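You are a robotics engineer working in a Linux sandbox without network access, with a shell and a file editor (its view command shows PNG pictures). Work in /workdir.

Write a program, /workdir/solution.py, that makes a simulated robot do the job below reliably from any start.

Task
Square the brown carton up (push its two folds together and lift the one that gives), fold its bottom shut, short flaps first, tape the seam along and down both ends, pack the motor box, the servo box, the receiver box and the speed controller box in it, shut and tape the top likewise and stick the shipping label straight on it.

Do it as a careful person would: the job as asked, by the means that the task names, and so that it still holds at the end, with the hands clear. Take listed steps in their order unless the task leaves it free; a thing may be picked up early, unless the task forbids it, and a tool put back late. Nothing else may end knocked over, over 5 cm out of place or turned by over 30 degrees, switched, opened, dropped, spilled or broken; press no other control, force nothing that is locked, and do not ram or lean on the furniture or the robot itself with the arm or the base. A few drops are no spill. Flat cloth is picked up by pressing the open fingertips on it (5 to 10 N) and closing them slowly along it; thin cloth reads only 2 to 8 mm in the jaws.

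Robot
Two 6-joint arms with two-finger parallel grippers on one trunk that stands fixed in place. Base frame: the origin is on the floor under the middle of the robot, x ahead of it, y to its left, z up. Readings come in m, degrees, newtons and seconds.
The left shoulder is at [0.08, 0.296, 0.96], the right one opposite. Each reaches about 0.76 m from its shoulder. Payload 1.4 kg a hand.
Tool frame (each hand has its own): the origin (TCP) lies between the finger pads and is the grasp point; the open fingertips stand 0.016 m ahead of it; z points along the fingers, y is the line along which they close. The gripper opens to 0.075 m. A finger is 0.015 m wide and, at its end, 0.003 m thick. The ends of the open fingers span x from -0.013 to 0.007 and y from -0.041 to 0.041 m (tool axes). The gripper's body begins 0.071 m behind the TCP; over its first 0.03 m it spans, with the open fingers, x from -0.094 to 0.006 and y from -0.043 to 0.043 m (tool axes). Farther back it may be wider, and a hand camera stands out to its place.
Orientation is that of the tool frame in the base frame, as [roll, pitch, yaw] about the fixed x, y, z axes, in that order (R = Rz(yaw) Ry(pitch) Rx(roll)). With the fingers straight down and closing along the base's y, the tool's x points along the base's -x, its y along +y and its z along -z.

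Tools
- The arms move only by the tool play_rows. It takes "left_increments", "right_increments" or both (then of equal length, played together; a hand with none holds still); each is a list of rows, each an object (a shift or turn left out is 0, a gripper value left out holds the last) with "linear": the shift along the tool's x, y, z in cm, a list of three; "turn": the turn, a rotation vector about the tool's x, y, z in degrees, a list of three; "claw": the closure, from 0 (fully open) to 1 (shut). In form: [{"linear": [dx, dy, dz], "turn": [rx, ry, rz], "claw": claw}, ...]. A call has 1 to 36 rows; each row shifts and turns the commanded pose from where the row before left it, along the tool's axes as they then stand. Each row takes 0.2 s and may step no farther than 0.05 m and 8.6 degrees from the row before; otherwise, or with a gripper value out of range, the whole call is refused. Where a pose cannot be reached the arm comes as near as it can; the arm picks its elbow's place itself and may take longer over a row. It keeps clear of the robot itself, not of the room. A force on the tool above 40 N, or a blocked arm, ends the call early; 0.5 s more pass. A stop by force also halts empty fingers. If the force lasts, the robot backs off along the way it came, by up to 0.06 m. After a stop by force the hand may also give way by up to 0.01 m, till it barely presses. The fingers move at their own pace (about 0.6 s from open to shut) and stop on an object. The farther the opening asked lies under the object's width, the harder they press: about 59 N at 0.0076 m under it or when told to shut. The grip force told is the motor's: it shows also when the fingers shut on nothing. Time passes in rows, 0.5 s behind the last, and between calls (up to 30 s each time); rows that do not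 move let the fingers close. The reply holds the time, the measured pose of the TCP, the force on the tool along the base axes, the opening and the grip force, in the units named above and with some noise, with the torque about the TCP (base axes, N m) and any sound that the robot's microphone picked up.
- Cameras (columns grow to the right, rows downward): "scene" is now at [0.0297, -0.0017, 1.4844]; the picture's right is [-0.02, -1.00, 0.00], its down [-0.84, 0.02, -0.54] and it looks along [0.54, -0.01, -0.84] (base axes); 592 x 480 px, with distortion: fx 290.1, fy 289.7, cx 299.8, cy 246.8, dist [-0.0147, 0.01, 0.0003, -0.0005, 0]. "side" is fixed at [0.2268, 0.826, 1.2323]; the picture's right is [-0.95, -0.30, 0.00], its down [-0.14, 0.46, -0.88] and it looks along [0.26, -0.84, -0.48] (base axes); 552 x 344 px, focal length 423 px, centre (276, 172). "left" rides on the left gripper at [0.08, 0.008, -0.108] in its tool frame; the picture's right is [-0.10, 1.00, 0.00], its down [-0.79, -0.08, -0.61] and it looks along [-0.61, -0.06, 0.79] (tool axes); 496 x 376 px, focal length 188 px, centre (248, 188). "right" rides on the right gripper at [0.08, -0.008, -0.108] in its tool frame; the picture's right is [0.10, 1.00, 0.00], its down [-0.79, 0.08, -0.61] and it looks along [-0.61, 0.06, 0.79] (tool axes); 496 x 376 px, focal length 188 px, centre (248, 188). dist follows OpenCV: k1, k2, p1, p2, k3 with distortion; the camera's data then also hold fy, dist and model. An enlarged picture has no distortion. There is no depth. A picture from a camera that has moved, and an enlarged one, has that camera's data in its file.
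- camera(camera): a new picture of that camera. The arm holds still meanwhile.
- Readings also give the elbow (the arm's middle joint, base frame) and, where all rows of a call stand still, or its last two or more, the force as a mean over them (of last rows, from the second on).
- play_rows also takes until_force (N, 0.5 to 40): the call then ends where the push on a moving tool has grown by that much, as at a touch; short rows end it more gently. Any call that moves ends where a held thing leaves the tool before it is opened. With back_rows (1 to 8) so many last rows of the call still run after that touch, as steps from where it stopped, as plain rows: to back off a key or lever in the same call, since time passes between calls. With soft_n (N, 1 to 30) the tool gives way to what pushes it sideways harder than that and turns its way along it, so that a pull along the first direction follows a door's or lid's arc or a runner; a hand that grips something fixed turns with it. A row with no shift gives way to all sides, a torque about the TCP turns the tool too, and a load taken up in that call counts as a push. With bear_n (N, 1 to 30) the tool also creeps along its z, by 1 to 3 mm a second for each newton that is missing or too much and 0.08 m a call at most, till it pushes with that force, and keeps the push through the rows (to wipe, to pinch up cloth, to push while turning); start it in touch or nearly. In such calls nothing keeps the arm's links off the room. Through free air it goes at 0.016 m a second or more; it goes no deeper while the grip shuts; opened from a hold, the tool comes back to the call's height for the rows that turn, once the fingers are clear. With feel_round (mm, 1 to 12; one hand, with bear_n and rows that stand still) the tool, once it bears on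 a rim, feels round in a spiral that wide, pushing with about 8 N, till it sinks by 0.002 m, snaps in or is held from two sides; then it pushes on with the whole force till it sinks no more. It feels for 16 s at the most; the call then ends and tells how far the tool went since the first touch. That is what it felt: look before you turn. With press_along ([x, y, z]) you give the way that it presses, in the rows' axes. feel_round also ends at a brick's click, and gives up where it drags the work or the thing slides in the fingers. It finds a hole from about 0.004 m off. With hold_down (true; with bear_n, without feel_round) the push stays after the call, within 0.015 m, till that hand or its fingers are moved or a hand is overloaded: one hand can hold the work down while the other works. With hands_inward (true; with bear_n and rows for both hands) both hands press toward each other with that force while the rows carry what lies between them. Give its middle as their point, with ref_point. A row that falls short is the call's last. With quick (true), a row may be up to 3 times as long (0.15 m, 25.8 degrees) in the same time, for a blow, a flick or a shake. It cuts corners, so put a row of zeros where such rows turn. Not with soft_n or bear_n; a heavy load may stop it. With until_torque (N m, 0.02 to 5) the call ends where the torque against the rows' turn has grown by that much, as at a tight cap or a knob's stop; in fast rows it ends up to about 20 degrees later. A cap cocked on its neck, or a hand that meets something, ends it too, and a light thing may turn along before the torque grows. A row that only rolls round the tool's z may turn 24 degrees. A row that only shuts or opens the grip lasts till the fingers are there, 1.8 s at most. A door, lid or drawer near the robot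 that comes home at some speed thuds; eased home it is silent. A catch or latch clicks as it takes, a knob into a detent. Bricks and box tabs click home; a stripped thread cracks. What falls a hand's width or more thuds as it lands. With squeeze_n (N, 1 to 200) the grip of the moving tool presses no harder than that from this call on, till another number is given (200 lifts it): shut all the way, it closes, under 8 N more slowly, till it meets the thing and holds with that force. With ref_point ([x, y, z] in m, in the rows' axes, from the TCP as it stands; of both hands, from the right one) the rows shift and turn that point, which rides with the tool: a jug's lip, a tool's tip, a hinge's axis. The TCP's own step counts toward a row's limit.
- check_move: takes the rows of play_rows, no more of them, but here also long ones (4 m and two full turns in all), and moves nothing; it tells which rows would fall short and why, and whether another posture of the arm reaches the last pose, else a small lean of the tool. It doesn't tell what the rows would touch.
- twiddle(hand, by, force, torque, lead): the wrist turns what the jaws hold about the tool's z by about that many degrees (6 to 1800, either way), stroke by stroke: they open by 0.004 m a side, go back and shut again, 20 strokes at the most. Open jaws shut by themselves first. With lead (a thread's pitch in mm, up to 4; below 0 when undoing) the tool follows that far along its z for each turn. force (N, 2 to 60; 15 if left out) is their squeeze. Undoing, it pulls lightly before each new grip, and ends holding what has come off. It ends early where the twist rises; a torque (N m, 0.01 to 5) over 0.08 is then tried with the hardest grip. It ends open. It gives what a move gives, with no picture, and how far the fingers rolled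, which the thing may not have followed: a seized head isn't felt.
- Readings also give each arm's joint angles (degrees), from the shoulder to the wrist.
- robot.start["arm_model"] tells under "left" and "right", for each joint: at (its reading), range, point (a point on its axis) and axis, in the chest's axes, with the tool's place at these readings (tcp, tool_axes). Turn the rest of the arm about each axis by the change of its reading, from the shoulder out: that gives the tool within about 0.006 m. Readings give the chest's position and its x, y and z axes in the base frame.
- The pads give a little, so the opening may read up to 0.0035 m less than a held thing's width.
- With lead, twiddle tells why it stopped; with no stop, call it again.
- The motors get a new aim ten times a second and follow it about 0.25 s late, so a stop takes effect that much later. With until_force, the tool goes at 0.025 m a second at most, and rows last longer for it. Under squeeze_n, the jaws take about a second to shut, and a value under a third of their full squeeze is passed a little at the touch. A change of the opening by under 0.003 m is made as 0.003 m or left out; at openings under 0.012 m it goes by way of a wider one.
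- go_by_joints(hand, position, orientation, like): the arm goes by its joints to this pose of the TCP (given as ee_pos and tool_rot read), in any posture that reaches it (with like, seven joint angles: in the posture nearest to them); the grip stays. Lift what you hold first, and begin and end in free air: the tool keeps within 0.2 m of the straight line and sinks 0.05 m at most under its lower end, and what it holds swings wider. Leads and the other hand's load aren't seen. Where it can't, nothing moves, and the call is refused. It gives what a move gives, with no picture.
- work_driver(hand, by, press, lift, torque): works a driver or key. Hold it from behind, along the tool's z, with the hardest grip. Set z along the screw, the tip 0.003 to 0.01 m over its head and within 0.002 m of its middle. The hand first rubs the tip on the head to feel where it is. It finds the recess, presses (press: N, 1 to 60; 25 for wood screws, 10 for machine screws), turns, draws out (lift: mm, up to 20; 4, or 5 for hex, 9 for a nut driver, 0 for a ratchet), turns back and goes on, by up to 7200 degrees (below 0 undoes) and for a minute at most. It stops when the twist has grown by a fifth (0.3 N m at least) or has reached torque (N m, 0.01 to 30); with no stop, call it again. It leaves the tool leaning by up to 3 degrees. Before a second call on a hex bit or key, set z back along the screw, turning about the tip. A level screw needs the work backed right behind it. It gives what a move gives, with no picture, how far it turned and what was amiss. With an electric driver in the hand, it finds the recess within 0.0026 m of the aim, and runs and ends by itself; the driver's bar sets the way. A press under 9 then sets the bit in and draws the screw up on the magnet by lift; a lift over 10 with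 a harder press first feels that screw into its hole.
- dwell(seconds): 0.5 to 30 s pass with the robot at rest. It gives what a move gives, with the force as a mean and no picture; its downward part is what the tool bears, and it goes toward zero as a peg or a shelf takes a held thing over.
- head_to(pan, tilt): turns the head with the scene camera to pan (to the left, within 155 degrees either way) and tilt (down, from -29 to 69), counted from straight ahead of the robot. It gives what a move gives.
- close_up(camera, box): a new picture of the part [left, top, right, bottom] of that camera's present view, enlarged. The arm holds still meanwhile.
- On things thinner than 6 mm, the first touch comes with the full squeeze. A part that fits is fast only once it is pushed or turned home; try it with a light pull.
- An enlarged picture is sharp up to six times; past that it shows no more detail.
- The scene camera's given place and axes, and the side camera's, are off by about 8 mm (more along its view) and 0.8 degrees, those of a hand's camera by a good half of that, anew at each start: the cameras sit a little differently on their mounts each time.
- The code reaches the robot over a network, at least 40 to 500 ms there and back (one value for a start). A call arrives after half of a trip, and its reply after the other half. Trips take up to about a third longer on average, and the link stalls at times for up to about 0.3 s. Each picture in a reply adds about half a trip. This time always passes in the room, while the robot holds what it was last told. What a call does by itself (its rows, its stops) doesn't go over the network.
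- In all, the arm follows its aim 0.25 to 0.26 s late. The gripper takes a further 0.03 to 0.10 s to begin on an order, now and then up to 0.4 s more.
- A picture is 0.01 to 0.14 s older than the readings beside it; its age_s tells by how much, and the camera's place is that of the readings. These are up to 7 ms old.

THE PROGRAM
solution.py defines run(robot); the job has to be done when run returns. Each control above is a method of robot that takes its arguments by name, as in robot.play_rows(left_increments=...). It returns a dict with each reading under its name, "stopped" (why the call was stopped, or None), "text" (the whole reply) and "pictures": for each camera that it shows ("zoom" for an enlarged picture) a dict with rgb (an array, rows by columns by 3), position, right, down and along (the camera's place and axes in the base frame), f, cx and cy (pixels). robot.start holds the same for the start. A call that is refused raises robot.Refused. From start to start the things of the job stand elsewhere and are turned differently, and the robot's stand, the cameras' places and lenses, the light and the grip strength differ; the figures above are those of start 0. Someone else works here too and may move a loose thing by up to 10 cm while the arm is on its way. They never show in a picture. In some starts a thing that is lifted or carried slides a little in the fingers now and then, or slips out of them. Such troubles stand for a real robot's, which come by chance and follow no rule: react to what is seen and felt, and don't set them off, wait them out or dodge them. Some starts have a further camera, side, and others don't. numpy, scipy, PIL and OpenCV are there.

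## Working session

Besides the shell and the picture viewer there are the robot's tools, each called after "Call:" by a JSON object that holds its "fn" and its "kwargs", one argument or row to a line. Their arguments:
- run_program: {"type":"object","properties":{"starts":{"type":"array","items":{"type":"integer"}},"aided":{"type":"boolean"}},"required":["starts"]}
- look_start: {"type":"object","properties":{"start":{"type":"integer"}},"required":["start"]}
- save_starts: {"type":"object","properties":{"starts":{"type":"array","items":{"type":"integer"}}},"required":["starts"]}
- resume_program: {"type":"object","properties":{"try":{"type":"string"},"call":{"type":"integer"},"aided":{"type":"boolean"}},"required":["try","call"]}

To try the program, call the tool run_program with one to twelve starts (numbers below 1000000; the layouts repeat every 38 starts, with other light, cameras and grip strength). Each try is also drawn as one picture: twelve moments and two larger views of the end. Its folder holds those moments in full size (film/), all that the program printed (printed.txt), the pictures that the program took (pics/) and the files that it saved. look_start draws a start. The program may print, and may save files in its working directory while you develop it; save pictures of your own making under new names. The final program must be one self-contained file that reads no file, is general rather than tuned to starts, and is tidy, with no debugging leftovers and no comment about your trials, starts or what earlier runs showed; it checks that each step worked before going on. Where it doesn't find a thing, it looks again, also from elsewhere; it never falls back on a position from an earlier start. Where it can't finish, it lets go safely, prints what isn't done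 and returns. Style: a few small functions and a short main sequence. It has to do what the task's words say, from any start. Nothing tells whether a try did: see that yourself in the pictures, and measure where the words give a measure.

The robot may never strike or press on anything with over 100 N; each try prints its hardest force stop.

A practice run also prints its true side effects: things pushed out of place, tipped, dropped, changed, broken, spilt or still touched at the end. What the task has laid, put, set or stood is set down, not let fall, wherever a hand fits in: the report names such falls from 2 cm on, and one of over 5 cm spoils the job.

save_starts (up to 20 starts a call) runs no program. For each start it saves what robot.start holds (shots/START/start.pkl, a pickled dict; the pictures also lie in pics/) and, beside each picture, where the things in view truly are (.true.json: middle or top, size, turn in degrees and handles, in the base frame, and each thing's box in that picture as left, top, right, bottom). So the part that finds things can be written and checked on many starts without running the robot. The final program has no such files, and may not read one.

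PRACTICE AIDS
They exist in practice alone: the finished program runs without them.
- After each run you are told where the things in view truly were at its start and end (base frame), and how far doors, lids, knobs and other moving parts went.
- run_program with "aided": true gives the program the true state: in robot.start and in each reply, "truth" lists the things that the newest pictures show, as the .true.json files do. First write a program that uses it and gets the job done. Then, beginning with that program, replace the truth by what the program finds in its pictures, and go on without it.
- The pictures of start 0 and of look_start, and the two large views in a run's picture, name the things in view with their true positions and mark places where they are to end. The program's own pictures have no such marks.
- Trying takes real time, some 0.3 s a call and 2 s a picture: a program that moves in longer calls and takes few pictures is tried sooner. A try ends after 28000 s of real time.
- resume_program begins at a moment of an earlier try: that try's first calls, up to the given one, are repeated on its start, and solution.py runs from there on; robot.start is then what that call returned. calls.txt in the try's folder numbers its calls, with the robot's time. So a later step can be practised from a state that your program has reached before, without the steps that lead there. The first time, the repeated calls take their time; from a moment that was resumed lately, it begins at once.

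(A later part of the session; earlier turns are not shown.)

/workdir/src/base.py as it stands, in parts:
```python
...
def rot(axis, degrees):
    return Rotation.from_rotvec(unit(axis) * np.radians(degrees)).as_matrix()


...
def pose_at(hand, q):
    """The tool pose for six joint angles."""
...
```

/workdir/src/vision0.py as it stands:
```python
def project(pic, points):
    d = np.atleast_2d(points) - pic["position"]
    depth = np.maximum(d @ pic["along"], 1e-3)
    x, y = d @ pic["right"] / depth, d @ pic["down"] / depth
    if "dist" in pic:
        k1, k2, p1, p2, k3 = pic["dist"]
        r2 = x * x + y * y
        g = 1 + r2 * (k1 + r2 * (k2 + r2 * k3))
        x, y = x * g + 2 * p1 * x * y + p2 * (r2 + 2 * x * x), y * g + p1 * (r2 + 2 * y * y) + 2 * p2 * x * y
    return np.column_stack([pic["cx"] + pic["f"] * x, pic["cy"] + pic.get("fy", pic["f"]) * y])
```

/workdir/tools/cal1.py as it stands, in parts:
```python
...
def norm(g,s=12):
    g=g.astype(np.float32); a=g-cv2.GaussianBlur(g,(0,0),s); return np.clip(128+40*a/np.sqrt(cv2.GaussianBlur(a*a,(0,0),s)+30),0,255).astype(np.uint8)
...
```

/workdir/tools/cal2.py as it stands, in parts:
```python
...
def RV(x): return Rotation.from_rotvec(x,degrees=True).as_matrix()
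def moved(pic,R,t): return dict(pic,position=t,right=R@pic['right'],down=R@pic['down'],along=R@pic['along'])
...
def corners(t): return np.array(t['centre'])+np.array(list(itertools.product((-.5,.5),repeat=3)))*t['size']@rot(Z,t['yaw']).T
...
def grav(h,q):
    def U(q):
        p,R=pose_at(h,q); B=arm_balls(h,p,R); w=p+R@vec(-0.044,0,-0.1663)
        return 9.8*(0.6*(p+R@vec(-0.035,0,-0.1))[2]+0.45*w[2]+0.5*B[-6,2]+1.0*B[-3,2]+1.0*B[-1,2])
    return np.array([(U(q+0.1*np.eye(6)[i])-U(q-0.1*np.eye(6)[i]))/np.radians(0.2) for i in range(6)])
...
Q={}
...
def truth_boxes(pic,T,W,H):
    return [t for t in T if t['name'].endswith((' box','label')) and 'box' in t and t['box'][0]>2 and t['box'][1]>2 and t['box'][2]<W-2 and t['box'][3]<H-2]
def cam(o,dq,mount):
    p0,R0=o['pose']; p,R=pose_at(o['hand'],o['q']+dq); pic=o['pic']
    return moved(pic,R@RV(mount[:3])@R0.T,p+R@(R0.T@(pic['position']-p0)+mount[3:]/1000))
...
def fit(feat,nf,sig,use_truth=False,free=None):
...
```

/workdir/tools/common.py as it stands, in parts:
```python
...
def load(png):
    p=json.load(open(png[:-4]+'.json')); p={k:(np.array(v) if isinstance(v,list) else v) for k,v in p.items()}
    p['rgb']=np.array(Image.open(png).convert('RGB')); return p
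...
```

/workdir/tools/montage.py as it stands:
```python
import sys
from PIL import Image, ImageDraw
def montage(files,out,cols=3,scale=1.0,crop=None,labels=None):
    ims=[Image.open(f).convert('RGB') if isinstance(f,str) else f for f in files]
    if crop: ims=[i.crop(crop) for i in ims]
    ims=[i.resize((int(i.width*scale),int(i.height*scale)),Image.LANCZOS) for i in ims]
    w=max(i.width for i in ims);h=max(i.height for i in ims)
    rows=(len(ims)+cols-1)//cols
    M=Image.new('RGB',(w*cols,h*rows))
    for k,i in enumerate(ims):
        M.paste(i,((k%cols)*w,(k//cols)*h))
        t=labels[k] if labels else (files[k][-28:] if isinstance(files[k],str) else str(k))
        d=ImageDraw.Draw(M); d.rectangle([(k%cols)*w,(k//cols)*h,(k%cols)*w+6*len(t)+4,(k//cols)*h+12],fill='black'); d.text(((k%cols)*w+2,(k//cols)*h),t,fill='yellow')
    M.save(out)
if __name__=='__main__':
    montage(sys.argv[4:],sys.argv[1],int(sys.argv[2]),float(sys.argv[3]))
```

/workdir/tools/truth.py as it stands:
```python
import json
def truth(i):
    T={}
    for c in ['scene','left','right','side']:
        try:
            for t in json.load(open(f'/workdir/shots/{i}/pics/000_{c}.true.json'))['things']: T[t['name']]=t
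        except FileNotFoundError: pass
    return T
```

```bash
cd /workdir; cat exp/e7.py; cat tools/cal1.py tools/cal2.py tools/common.py tools/show.sh
```

```text
def run(robot):
    b=B(robot); rng=np.random.default_rng(1); data=[]
    def shot(cam,box=None):
        r=robot.close_up(camera=cam,box=box) if box else robot.camera(camera=cam)
        pic=r['pictures']['zoom' if box else cam]
        data.append(dict(cam=cam,zoom=bool(box),pic={k:v for k,v in pic.items()},read={k:v for k,v in b.r.items() if k not in('pictures','truth','text')},truth=r.get('truth')))
    home={h:(vec(0.30,0.45*SIDE[h],0.95),DOWN) for h in HANDS}
    b.path('park',**{h:[home[h]] for h in HANDS},claw=0)
    shot('scene')
    for box in ([90,170,310,390],[260,170,480,390],[190,110,380,280]): shot('scene',box)
    for h in HANDS:
        q0=joints_for(h,*b.cmd[h]); n=0
        while n<20:
            p=vec(rng.uniform(0.25,0.5),SIDE[h]*rng.uniform(-0.1,0.35),rng.uniform(0.84,1.02))
            R=rot(Y,-rng.uniform(-15,65))@rot(X,rng.uniform(-65,65))@rot(Z,rng.uniform(-120,120))@DOWN
            if margin(h,p,R)<8: continue
            cam=p+R@vec(0.08,0,-0.108); look=R@vec(-0.61,0,0.79)
            if look@unit(vec(0.5,0.0,0.74)-cam)<0.85: continue
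            q1=joints_for(h,p,R); way=[pose_at(h,q0+(q1-q0)*t) for t in np.linspace(0,1,9)[1:]]
            Bs=np.vstack([arm_balls(h,*w,0.075) for w in way])
            if (Bs[:,2]-Bs[:,3]).min()<0.81 or (Bs[:,0]+Bs[:,3]).max()>0.62 or clearance(Bs,[(vec(0,0,0.5),np.eye(3),vec(0.17,0.45,0.38)),(vec(0,0,1),np.eye(3),vec(0.06,0.08,0.6))])<0.02: continue
            b.path('p',**{h:way},quiet=True,step=0.04,ang=8); q0=q1; n+=1
            shot(h)
        b.path('home',**{h:[pose_at(h,q0+(joints_for(h,*home[h])-q0)*t) for t in np.linspace(0,1,9)[1:]]},quiet=True)
    pickle.dump(data,open('cal.pkl','wb'))
exec(open('/workdir/tools/common.py').read())
import itertools,time
run=sys.argv[1]
D=pickle.load(open(run+'/cal.pkl','rb'))
for d in D:
    for k in ('position','right','down','along'): d['pic'][k]=np.array(d['pic'][k])
ref=D[3]['pic']; gray=lambda p: cv2.cvtColor(p['rgb'],cv2.COLOR_RGB2GRAY)
g0=gray(ref); hsv=cv2.cvtColor(ref['rgb'],cv2.COLOR_RGB2HSV)
m=((hsv[...,1]<45)&(hsv[...,2]>170)).astype(np.uint8); m=cv2.morphologyEx(m,cv2.MORPH_CLOSE,np.ones((7,7)))
c=max(cv2.findContours(m,0,1)[0],key=cv2.contourArea); mask=np.zeros_like(m); cv2.fillConvexPoly(mask,cv2.convexHull(c),1); mask=cv2.erode(mask,np.ones((9,9)))
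sift=cv2.SIFT_create(); k0,d0=sift.detectAndCompute(g0,mask)
P0=cv2.goodFeaturesToTrack(cv2.GaussianBlur(g0,(0,0),1.5),150,0.02,14,mask=mask).reshape(-1,2)
def norm(g,s=12):
    g=g.astype(np.float32); a=g-cv2.GaussianBlur(g,(0,0),s); return np.clip(128+40*a/np.sqrt(cv2.GaussianBlur(a*a,(0,0),s)+30),0,255).astype(np.uint8)
obs=[]
for i,d in enumerate(D[4:],4):
    g=gray(d['pic']); g2=cv2.resize(g,None,fx=2,fy=2,interpolation=cv2.INTER_CUBIC); k,de=sift.detectAndCompute(g2,None)
    M=[a for a,b_ in cv2.BFMatcher().knnMatch(d0,de,k=2) if a.distance<0.8*b_.distance]
    if len(M)<8: print(i,'few'); continue
    H,inl=cv2.findHomography(np.float32([k0[a.queryIdx].pt for a in M]),(np.float32([k[a.trainIdx].pt for a in M])-0.5)/2,cv2.RANSAC,2)
    if H is None or inl.sum()<8: print(i,'no H'); continue
    for it in range(2):
        w=cv2.warpPerspective(g,H,g0.shape[::-1],flags=cv2.INTER_CUBIC|cv2.WARP_INVERSE_MAP)
        a,b_=norm(cv2.GaussianBlur(g0,(0,0),1.5)),norm(w)
        P1,st,er=cv2.calcOpticalFlowPyrLK(a,b_,P0,None,winSize=(25,25),maxLevel=2)
        uv=cv2.perspectiveTransform(P1[None],H)[0]; ok=(st[:,0]==1)&(er[:,0]<14)
        if ok.sum()<8: break
        H,inl2=cv2.findHomography(P0[ok],uv[ok],cv2.RANSAC,0.7); ok[ok]=inl2[:,0]>0
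    if ok.sum()<15: print(i,'few LK',ok.sum()); continue
    obs.append(dict(i=i,hand=d['cam'],ref=P0[ok]+0.5,uv=uv[ok]+0.5,pic={k:v for k,v in d['pic'].items() if k!='rgb'},read=d['read'],truth=d['truth']))
    print(i,d['cam'],inl.sum(),ok.sum(),end=' | ')
pickle.dump(dict(obs=obs,ref={k:v for k,v in ref.items() if k!='rgb'},scene=[({k:v for k,v in d['pic'].items() if k!='rgb'},d['truth']) for d in D[:4]],all=[({k:v for k,v in d['pic'].items() if k!='rgb'},d['cam'],d['read'],d['truth']) for d in D[4:]]),open(run+'/obs.pkl','wb'))
exec(open('/workdir/tools/common.py').read())
import itertools
run=sys.argv[1]; O=pickle.load(open(run+'/obs.pkl','rb')); ref=O['ref']; obs=O['obs']
def RV(x): return Rotation.from_rotvec(x,degrees=True).as_matrix()
def moved(pic,R,t): return dict(pic,position=t,right=R@pic['right'],down=R@pic['down'],along=R@pic['along'])
def rays(pic,uv): return pic['along']+np.outer((uv[:,0]-pic['cx'])/pic['f'],pic['right'])+np.outer((uv[:,1]-pic['cy'])/pic['f'],pic['down'])
def corners(t): return np.array(t['centre'])+np.array(list(itertools.product((-.5,.5),repeat=3)))*t['size']@rot(Z,t['yaw']).T
def jac(hand,q):
    p0,R0=pose_at(hand,q); J=np.zeros((6,6))
    for i in range(6):
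        d=np.zeros(6); d[i]=0.01; p,R=pose_at(hand,q+d)
        J[:3,i]=(p-p0)/np.radians(0.01); J[3:,i]=turn_of(R@R0.T)/0.01
    return J
def grav(h,q):
    def U(q):
        p,R=pose_at(h,q); B=arm_balls(h,p,R); w=p+R@vec(-0.044,0,-0.1663)
        return 9.8*(0.6*(p+R@vec(-0.035,0,-0.1))[2]+0.45*w[2]+0.5*B[-6,2]+1.0*B[-3,2]+1.0*B[-1,2])
    return np.array([(U(q+0.1*np.eye(6)[i])-U(q-0.1*np.eye(6)[i]))/np.radians(0.2) for i in range(6)])
prev={}
Q={}
for i,(pic,h,rd,tr) in enumerate(O['all'],4):
    q=joints_for(h,np.array(rd[h+'_ee_pos']),Rrpy(rd[h+'_tool_rot'])); Q[i]=(q,np.sign(q-prev.get(h,q))); prev[h]=q
for o in obs:
    o['q'],o['dir']=Q[o['i']]; o['g']=grav(o['hand'],o['q']); o['pose']=pose_at(o['hand'],o['q'])
def truth_boxes(pic,T,W,H):
    return [t for t in T if t['name'].endswith((' box','label')) and 'box' in t and t['box'][0]>2 and t['box'][1]>2 and t['box'][2]<W-2 and t['box'][3]<H-2]
def cam(o,dq,mount):
    p0,R0=o['pose']; p,R=pose_at(o['hand'],o['q']+dq); pic=o['pic']
    return moved(pic,R@RV(mount[:3])@R0.T,p+R@(R0.T@(pic['position']-p0)+mount[3:]/1000))
def card(x):
    sc=moved(ref,RV(x[:3]),ref['position']+x[3:6]/1000); return sc,x[6:9]
def pts(sc,n,uv):
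    r=rays(sc,uv); return sc['position']+r/(r@n)[:,None]
n0=vec(0.87,0,-0.5)/0.85
def fit(feat,nf,sig,use_truth=False,free=None):
    def dq(x,o):
        k=9+(12+nf)*HANDS.index(o['hand']); return x[k:k+6]+feat(x[k+12:k+12+nf],o),x[k+6:k+12]
    def res(x):
        sc,n=card(x); r=[(project(cam(o,*dq(x,o)),pts(sc,n,o['ref'][::3]))-o['uv'][::3]).ravel()/2 for o in obs]
        pr=[x[:3]/0.5,x[3:6]/5]
        for k in (9,21+nf): pr+=[x[k:k+6]/3,x[k+6:k+9]/0.3,x[k+9:k+12]/3,x[k+12:k+12+nf]/sig]
        if use_truth:
            for pic,T in O['scene'][1:3]:
                p=moved(pic,RV(x[:3]),pic['position']+x[3:6]/1000)
                for t in truth_boxes(p,T,592,480):
                    uv=project(p,corners(t)); pr.append((np.r_[uv.min(0),uv.max(0)]-t['box'])*2)
        return np.concatenate(r+pr)
    x=np.zeros(9+2*(12+nf)); x[6:9]=n0
    s=least_squares(res,x,loss='soft_l1',x_scale='jac'); x=s.x; sc,n=card(x)
    e=[np.sqrt(((project(cam(o,*dq(x,o)),pts(sc,n,o['ref']))-o['uv'])**2).sum(1).mean()) for o in obs]
    print('scene',x[:6].round(2),'rms px',np.mean(e).round(2),np.max(e).round(2),'card normal',unit(n).round(3))
    for k in (9,21+nf): print('  dq',x[k:k+6].round(2),'mount',x[k+6:k+12].round(1),'feat',x[k+12:k+12+nf].round(2))
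    return x,dq,sc,n
if __name__=='__main__':
  for ut in (False,True):
    print('const'); fit(lambda w,o:0,0,1,ut)
  print('flex'); fit(lambda w,o:w*o['g'],6,2,True)
  print('flex+backlash g'); fit(lambda w,o:w[:6]*o['g']+w[6:]*np.tanh(o['g']/0.05),12,2,True)
  print('flex+backlash dir'); fit(lambda w,o:w[:6]*o['g']+w[6:]*o['dir'],12,2,True)
  print('flex+gain'); fit(lambda w,o:w[:6]*o['g']+w[6:]*(o['q']-vec(0,30,100,0,90,0))/57,12,2,True)
import sys,pickle,json,glob
sys.path.insert(0,'/workdir/tools')
exec(open('/workdir/src/base.py').read()); exec(open('/workdir/src/vision0.py').read())
from PIL import Image,ImageDraw
from montage import montage
from truth import truth
np.set_printoptions(precision=4,suppress=True,linewidth=200)
def load(png):
    p=json.load(open(png[:-4]+'.json')); p={k:(np.array(v) if isinstance(v,list) else v) for k,v in p.items()}
    p['rgb']=np.array(Image.open(png).convert('RGB')); return p
def start(i): return pickle.load(open(f'/workdir/shots/{i}/start.pkl','rb'))
def ortho(pic,z=0.72,x0=0.1,x1=0.95,y0=-0.65,y1=0.8,res=0.003):
    xs=np.arange(x1,x0,-res); ys=np.arange(y1,y0,-res)
    G=np.stack(np.meshgrid(xs,ys,[z],indexing='ij'),-1).reshape(-1,3)
    uv=project(pic,G).reshape(len(xs),len(ys),2).astype(np.float32)-0.5
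    return cv2.remap(pic['rgb'],uv[...,0],uv[...,1],cv2.INTER_CUBIC)
exec(open('/workdir/src/body.py').read())
def Rrpy(a): return Rotation.from_euler('xyz',a,degrees=True).as_matrix()
def draw_balls(im,pic,Bs,col=(0,255,0)):
    uv=project(pic,Bs[:,:3]); z=(Bs[:,:3]-pic['position'])@pic['along']
    for (u,v),r,zz in zip(uv,Bs[:,3],z):
        if zz>0.03: cv2.circle(im,(int(u),int(v)),int(r*pic['f']/zz),col,1,cv2.LINE_AA)

#!/bin/bash
# show.sh cols scale [first] [count] : montage of the newest run's own pictures
cd /workdir; R=${RUN:-$(ls -d runs/* | sort | tail -1)}
python3 tools/montage.py v/b.png $1 $2 $(ls $R/pics/*.png | grep -v '/000_' | tail -n +${3:-1} | head -${4:-100})
```

View /workdir/start0/pics/000_scene.png

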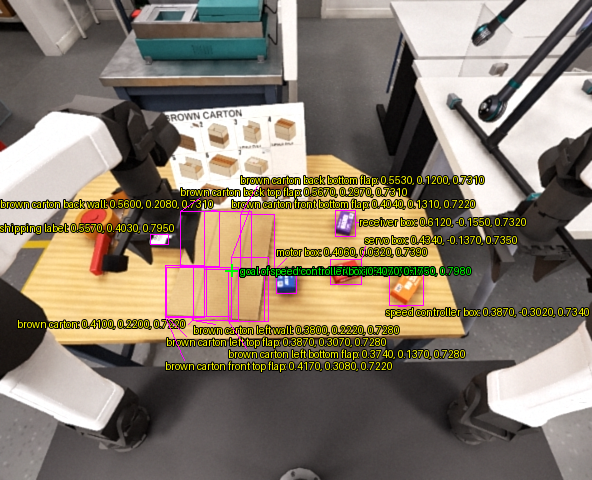

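```bash
cd /workdir; ls runs/016_start15 runs/016_start15/film runs/016_start15/pics; cat runs/016_start15/printed.txt | cut -c1-260 | head -60; ls runs/017_start15/pics | head -20; cat runs/017_start15/pics/00[1-4]*.true.json 2>/dev/null | head -c 1500; ls shots/15 shots/15/pics
```

```text
runs/016_start15:
calls.txt
film
film.png
pics
printed.txt
solution.py

runs/016_start15/film:
00_0s.png
01_6s.png
02_21s.png
03_27s.png
04_36s.png
05_43s.png
06_59s.png
07_67s.png
08_108s.png
09_115s.png
10_155s.png
11_160s.png

runs/016_start15/pics:
021_zoom.json
021_zoom.png
023_scene.json
023_scene.png
024_zoom.json
024_zoom.png
032_zoom.json
032_zoom.png
038_zoom.json
038_zoom.png
042_zoom.json
042_zoom.png
045_zoom.json
045_zoom.png
047_zoom.json
047_zoom.png
051_zoom.json
051_zoom.png
054_zoom.json
054_zoom.png
056_zoom.json
056_zoom.png
059_zoom.json
059_zoom.png
063_zoom.json
063_zoom.png
   carton ([0.368, 0.11, 0.722], -95.0, 0) {'left T': 1.2, 'left wall': 86.4, 'right wall': 86.4}
[0.3676 0.1053 0.7987] -95.14276455788425
squeeze l t=44.5 at [0.3788 0.2272 0.7998] err [ 3.1  4.4 -1.3] rot [ 0.7 -0.5  0.5] F [-0.4, 4.8, -1.4] gap 0.0641 
squeeze r t=44.5 at [ 0.3614 -0.0189  0.7938] err [ 6.8 -7.2 -7.3] rot [-1.8  0.5 -2.3] F [-0.8, -4.1, 0.5] gap 0.0633 
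carry l t=47.4 at [0.3971 0.1198 0.7985] err [-0.5  2.1 -0.6] rot [ 0.2 -0.1 -0.2] F [-0.3, 3.2, 4.1] gap 0.0641 
carry r t=47.4 at [ 0.4004 -0.1203  0.8007] err [ 2.8 -2.6  1.6] rot [-0.5 -0.4 -0.3] F [-3.6, 1.2, 2.6] gap 0.0632 
   carton ([0.408, 0.017, 0.722], -81.0, 0) {'left T': 1.2, 'left wall': 76.2, 'right wall': 76.2}
[ 0.4109 -0.0007  0.7966] -80.81945804237385
!! margin squeeze left -0.14910424112414944 [  7.4155  54.5627 149.2651 -88.1491  49.3958 102.4613]
squeeze l t=54.0 at [0.3902 0.1211 0.7939] err [ 0.9  6.  -4.7] rot [0.4 1.7 1.1] F [-1.7, 7.1, -0.9] gap 0.0641 
squeeze r t=54.0 at [ 0.4388 -0.1227  0.8085] err [11.9 -5.4  9.9] rot [-0.3 -4.6 -0.5] F [-1.1, -9.0, 9.5] gap 0.0628 
carry l t=59.0 at [0.3981 0.1223 0.8426] err [-3.9  4.6 -4.7] rot [ 1.9  0.6 -0.8] F [-6.7, 4.2, 3.2] gap 0.0641 
carry r t=59.0 at [ 0.4079 -0.1185  0.8619] err [ 5.9 -0.8 14.6] rot [ 2.7  0.4 -2. ] F [-2.6, -3.3, 6.3] gap 0.0634 
   carton ([0.356, -0.021, 0.722], -85.0, 0) {'left T': 1.3, 'left wall': 89.1, 'right T': 1.3, 'right wall': 89.1}
[ 0.3561 -0.0222  0.7988] [[ 0.0896  0.996  -0.    ]
 [-0.996   0.0896  0.    ]
 [ 0.      0.      1.    ]]
pre l t=67.0 at [0.3049 0.1066 0.9518] err [-1.5  0.9  1.8] rot [-0.1  0.3 -0.1] F [-3.7, 1.0, 0.2] gap 0.0 
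pre r t=67.0 at [ 0.3296 -0.157   0.9511] err [-0.5 -0.2  1.1] rot [-0.2  0.1  0.3] F [2.6, -0.2, 0.2] gap 0.0 
fold l t=70.0 at [0.3109 0.0456 0.9147] err [-1.1  1.7  1.7] rot [-0.2  0.1 -0.1] F [-2.8, 3.4, -0.9] gap 0.0 
fold r t=70.0 at [ 0.325  -0.0951  0.9146] err [ 0.5 -0.   1.6] rot [-0.2 -0.1  0.3] F [0.3, -0.2, 1.2] gap 0.0 
   carton ([0.356, -0.021, 0.722], -85.0, 0) {'left T': 1.3, 'left wall': 89.1, 'right T': 1.3, 'right wall': 89.1}
   carton ([0.356, -0.021, 0.722], -85.0, 0) {'left T': 1.3, 'left wall': 89.1, 'right T': 1.3, 'right wall': 89.1}
fold l t=76.7 at [0.3114 0.046  0.9147] err [-0.6  2.1  1.7] rot [-0.2  0.1 -0.1] F [0.9, 0.9, 1.4] gap 0.0 
fold r t=76.7 at [ 0.3243 -0.0957  0.9136] err [-0.2 -0.6  0.6] rot [-0.2 -0.1  0.3] F [1.2, -0.2, 2.5] gap 0.0 
   carton ([0.356, -0.021, 0.722], -85.0, 0) {'left T': 1.3, 'left wall': 89.1, 'right T': 1.3, 'right wall': 89.1}
   carton ([0.356, -0.021, 0.722], -85.0, 0) {'left T': 1.3, 'left wall': 89.1, 'right T': 1.3, 'right wall': 89.1}
fold l t=115.2 at [0.3099 0.0462 0.8909] err [-1.1 -8.8 11.9] rot [-3.8  0.9 -0. ] F [3.0, 2.0, 15.6] gap 0.0 
fold r t=115.2 at [ 0.3244 -0.1007  0.8891] err [-1.1  5.5 10.1] rot [ 2.1  0.8 -0.3] F [4.2, -4.0, 14.7] gap 0.0 
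   carton ([0.356, -0.021, 0.722], -85.0, 0) {'left T': 1.3, 'left wall': 87.9, 'right T': 1.3, 'right wall': 87.9}
   carton ([0.356, -0.021, 0.722], -85.0, 0) {'left T': 1.3, 'left wall': 88.3, 'right T': 1.3, 'right wall': 88.3}
fold l t=123.8 at [0.3099 0.045  0.8911] err [ -1.1 -10.   12.1] rot [-4.2  0.7 -0. ] F [2.4, 0.4, 12.1] gap 0.0 
fold r t=123.8 at [ 0.3241 -0.1014  0.8888] err [-1.4  4.8  9.8] rot [ 2.1  1.  -0.3] F [1.1, -3.4, 15.1] gap 0.0 
   carton ([0.356, -0.021, 0.722], -85.0, 0) {'left T': 1.3, 'left wall': 86.5, 'right T': 1.3, 'right wall': 86.5}
   carton ([0.356, -0.021, 0.722], -85.0, 0) {'left T': 1.2, 'left wall': 87.3, 'right T': 1.3, 'right wall': 87.3}
000_left.json
000_left.png
000_right.json
000_right.png
000_scene.json
000_scene.png
000_side.json
000_side.png
002_scene.json
002_scene.png
003_zoom.json
003_zoom.png
004_zoom.json
004_zoom.png
005_zoom.json
005_zoom.png
007_left.json
007_left.png
010_left.json
010_left.png
shots/15:
pics
start.pkl

shots/15/pics:
000_left.json
000_left.png
000_left.true.json
000_right.json
000_right.png
000_right.true.json
000_scene.json
000_scene.png
000_scene.true.json
000_side.json
000_side.png
000_side.true.json
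```

```bash
cd /workdir; cat > tools/cal3.py <<'E'
import sys
__name__='x'
exec(open('/workdir/tools/cal2.py').read())
x,dq,sc,n=fit(lambda w,o:w[:6]*o['g']+w[6:]*o['dir'],12,0.7,False)
for i,(pic,h,rd,tr) in enumerate(O['all'],4):
    o=dict(pic=pic,hand=h); o['q'],o['dir']=Q[i]; o['g']=grav(h,o['q']); o['pose']=pose_at(h,o['q'])
    c=cam(o,*dq(x,o)); out=[]
    for t in truth_boxes(c,tr or [],496,376):
        uv=project(c,corners(t)); e=np.r_[uv.min(0),uv.max(0)]-t['box']; d=np.linalg.norm(c['position']-t['centre'])
        out.append('%s %.2f %s'%(t['name'][:5],d,((e[:2]+e[2:])/2).round(1)))
    print(i,h[0],out)
print(O['scene'][0][1][:3]); print(O['scene'][1][1][:3])
E
python3 tools/cal3.py runs/017_start15 | cut -c1-900; python3 tools/montage.py v/b.png 4 0.75 $(ls runs/017_start15/pics/*left.png | head -12)
```

```text
scene [-0.34 -0.03  0.55  5.89  1.1  -3.48] rms px 0.55 1.06 card normal [ 0.86   0.084 -0.504]
  dq [ 0.24  3.02 -0.21 -2.43  1.53 -1.27] mount [ 0.3  0.  -0.   2.6  0.9  1.4] feat [-0.    0.08  0.18 -0.05 -0.06 -0.03 -0.17  0.   -0.   -0.05 -0.06  0.03]
  dq [-0.68  2.41 -0.32 -2.53 -0.1   0.25] mount [ 0.5 -0.2  0.   8.2 -0.2 -3.9] feat [-0.    0.05  0.06 -0.63 -0.36  0.54 -0.1  -0.04 -0.08 -0.05  0.01 -0.02]
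4 l []
5 l []
6 l []
7 l []
8 l []
9 l []
10 l []
11 l []
12 l []
13 l []
14 l []
15 l []
16 l []
17 l []
18 l []
19 l []
20 l []
21 l []
22 l []
23 l []
24 r []
25 r []
26 r []
27 r []
28 r []
29 r []
30 r []
31 r []
32 r []
33 r []
34 r []
35 r []
36 r []
37 r []
38 r []
39 r []
40 r []
41 r []
42 r []
43 r []
[{'name': 'brown carton', 'centre': [0.373, 0.127, 0.722], 'size': [0.21, 0.101, 0.004], 'yaw': -94.0, 'tilt': 0, 'foot_top_z': [0.72, 0.723]}, {'name': 'motor box', 'centre': [0.569, -0.27, 0.739], 'size': [0.056, 0.052, 0.038], 'yaw': -101.0, 'tilt': 0, 'foot_top_z': [0.72, 0.758]}, {'name': 'brown carton inside', 'top': [0.328, 0.13, 0.798], 'size': [0.198, 0.138], 'yaw': -94.0}]
[{'name': 'brown carton', 'centre': [0.373, 0.127, 0.722], 'size': [0.21, 0.101, 0.004], 'yaw': -94.0, 'tilt': 0, 'foot_top_z': [0.72, 0.723]}, {'name': 'motor box', 'centre': [0.569, -0.27, 0.739], 'size': [0.056, 0.052, 0.038], 'yaw': -101.0, 'tilt': 0, 'foot_top_z': [0.72, 0.758]}, {'name': 'brown carton inside', 'top': [0.328, 0.13, 0.798], 'size': [0.198, 0.138], 'yaw': -94.0}]
```

View /workdir/v/b.png

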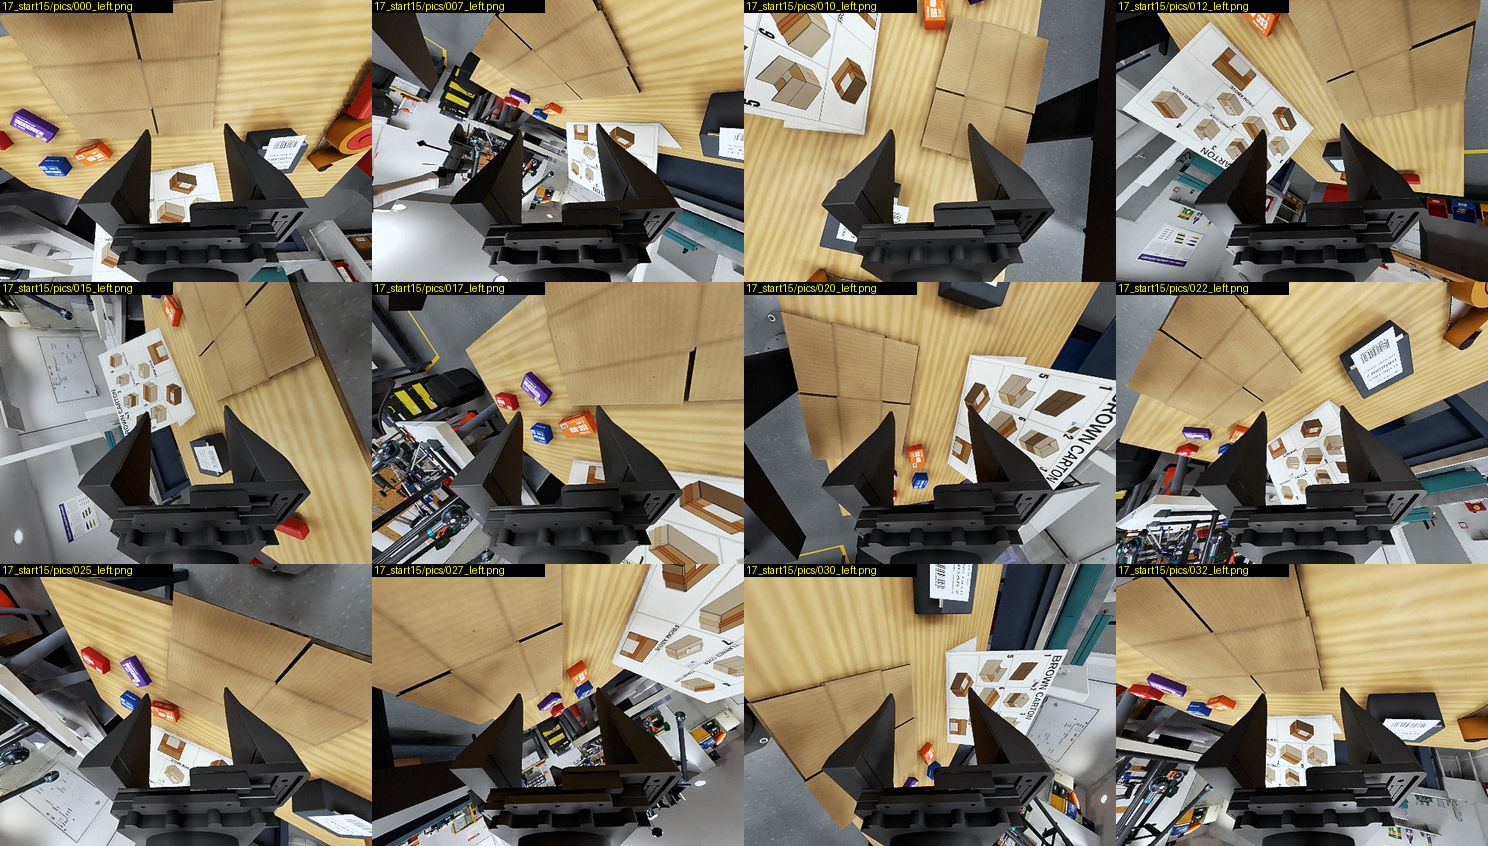

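```bash
cd /workdir; cat > tools/cal3.py <<'E'
import sys
__name__='x'
exec(open('/workdir/tools/cal2.py').read())
D=pickle.load(open(run+'/cal.pkl','rb'))
x,dq,sc,n=fit(lambda w,o:w[:6]*o['g']+w[6:]*o['dir'],12,0.7,False)
T={}
for d in D:
    for t in d['truth'] or []: T[t['name']]=t
tiles=[]
def tile(c,img,name,lab):
    t=T[name]; uv=project(c,corners(t)); m=uv.mean(0); H,W=img.shape[:2]
    if not(25<m[0]<W-25 and 25<m[1]<H-25): return
    r=max(np.ptp(uv,axis=0).max()*0.7,12); k=160/(2*r)
    M=np.array([[k,0,80-k*(m[0]-0.5)-0.5],[0,k,80-k*(m[1]-0.5)-0.5]]); im=cv2.warpAffine(img,M,(160,160),flags=cv2.INTER_CUBIC)
    P=(uv-m)*k+80-0.5
    cv2.polylines(im,[(cv2.convexHull(P.astype(np.float32))*16).astype(np.int32)],True,(0,255,0),1,cv2.LINE_AA,4)
    cv2.putText(im,lab,(2,12),0,0.4,(255,255,255)); tiles.append(im)
for i in (1,2):
    pic={k:np.array(v) if isinstance(v,list) else v for k,v in D[i]['pic'].items()}
    for nm in T:
        if nm.endswith(' box'): tile(moved(pic,RV(x[:3]),pic['position']+x[3:6]/1000),pic['rgb'],nm,'scene')
for i,(pic,h,rd,tr) in enumerate(O['all'],4):
    o=dict(pic=pic,hand=h); o['q'],o['dir']=Q[i]; o['g']=grav(h,o['q']); o['pose']=pose_at(h,o['q'])
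    c=cam(o,*dq(x,o))
    nm=min([k for k in T if k.endswith(' box')],key=lambda k:np.linalg.norm(c['position']-T[k]['centre']))
    tile(c,D[i]['pic']['rgb'],nm,'%d%s'%(i,h[0]))
while len(tiles)%9: tiles.append(tiles[0]*0)
Image.fromarray(np.vstack([np.hstack(tiles[k:k+9]) for k in range(0,len(tiles),9)])).save('v/b.png')
E
python3 tools/cal3.py runs/017_start15 | cut -c1-900
```

```text
scene [-0.34 -0.03  0.55  5.89  1.1  -3.48] rms px 0.55 1.06 card normal [ 0.86   0.084 -0.504]
  dq [ 0.24  3.02 -0.21 -2.43  1.53 -1.27] mount [ 0.3  0.  -0.   2.6  0.9  1.4] feat [-0.    0.08  0.18 -0.05 -0.06 -0.03 -0.17  0.   -0.   -0.05 -0.06  0.03]
  dq [-0.68  2.41 -0.32 -2.53 -0.1   0.25] mount [ 0.5 -0.2  0.   8.2 -0.2 -3.9] feat [-0.    0.05  0.06 -0.63 -0.36  0.54 -0.1  -0.04 -0.08 -0.05  0.01 -0.02]
```

View /workdir/v/b.png

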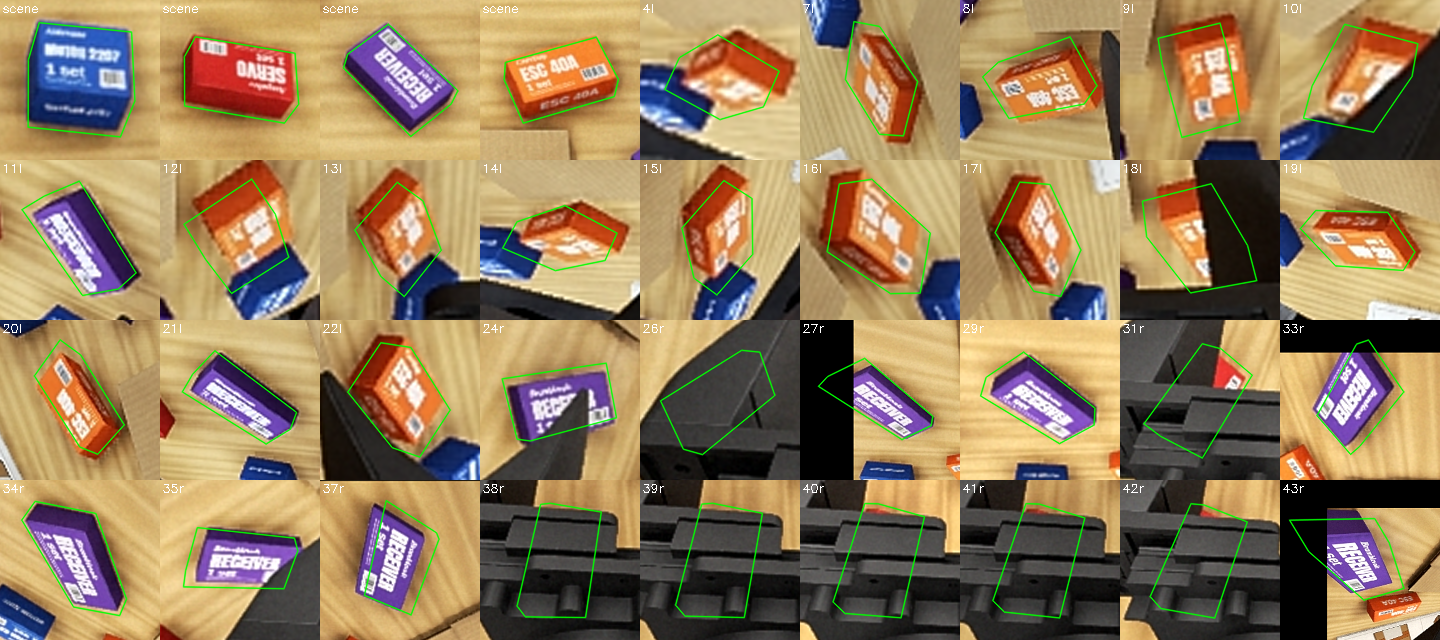

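```bash
cd /workdir; cat > tools/col1.py <<'E'
exec(open('/workdir/tools/common.py').read())
import itertools
def corners(t): return np.array(t['centre'])+np.array(list(itertools.product((-.5,.5),repeat=3)))*t['size']@rot(Z,t['yaw']).T
rows={}
tiles=[]
for i in range(38):
    for cam in ('scene','right','left'):
        f=f'shots/{i}/pics/000_{cam}.png'; pic=load(f); T=json.load(open(f[:-4]+'.true.json'))
        T=T if isinstance(T,list) else T.get('things',T)
        hsv=cv2.cvtColor(pic['rgb'],cv2.COLOR_RGB2HSV_FULL).astype(float)
        for t in T:
            if t['name'].endswith(' box') or t['name'] in('brown carton back wall',):
                if 'box' not in t: continue
                l,u,r,d=[int(v) for v in t['box']]; w,h=r-l,d-u
                P=hsv[max(0,u+h//4):d-h//4,max(0,l+w//4):r-w//4].reshape(-1,3)
                if len(P)<20: continue
                P=P[P[:,1]>=np.percentile(P[:,1],60)]
                hh=np.degrees(np.angle(np.exp(1j*P[:,0]/256*2*np.pi).mean()))
                rows.setdefault((t['name'],cam=='scene'),[]).append((hh,np.median(P[:,1]),np.median(P[:,2])))
    pic=load(f'shots/{i}/pics/000_scene.png'); tiles.append(cv2.resize(pic['rgb'][90:380],(296,145),interpolation=cv2.INTER_AREA))
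for k,v in sorted(rows.items()):
    v=np.array(v); print(k,len(v),np.percentile(v,[5,50,95],axis=0).T.round(0).tolist())
while len(tiles)%5: tiles.append(tiles[0]*0)
Image.fromarray(np.vstack([np.hstack(tiles[k:k+5]) for k in range(0,len(tiles),5)])).save('v/b.png')
E
python3 tools/col1.py
```

```text
('brown carton back wall', False) 66 [[30.0, 35.0, 40.0], [96.0, 116.0, 154.0], [104.0, 198.0, 231.0]]
('brown carton back wall', True) 33 [[32.0, 34.0, 39.0], [106.0, 121.0, 136.0], [163.0, 181.0, 215.0]]
('motor box', False) 66 [[-141.0, -137.0, -134.0], [163.0, 197.0, 216.0], [66.0, 117.0, 218.0]]
('motor box', True) 37 [[-142.0, -139.0, -137.0], [131.0, 186.0, 210.0], [119.0, 167.0, 211.0]]
('receiver box', False) 64 [[-100.0, -92.0, -64.0], [100.0, 145.0, 169.0], [56.0, 154.0, 197.0]]
('receiver box', True) 37 [[-101.0, -92.0, -80.0], [106.0, 138.0, 156.0], [126.0, 160.0, 188.0]]
('servo box', False) 65 [[1.0, 2.0, 5.0], [177.0, 194.0, 237.0], [120.0, 196.0, 249.0]]
('servo box', True) 37 [[0.0, 2.0, 5.0], [172.0, 196.0, 211.0], [143.0, 204.0, 237.0]]
('speed controller box', False) 68 [[14.0, 21.0, 30.0], [161.0, 199.0, 247.0], [138.0, 206.0, 253.0]]
('speed controller box', True) 38 [[20.0, 23.0, 32.0], [154.0, 190.0, 206.0], [161.0, 235.0, 249.0]]
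```

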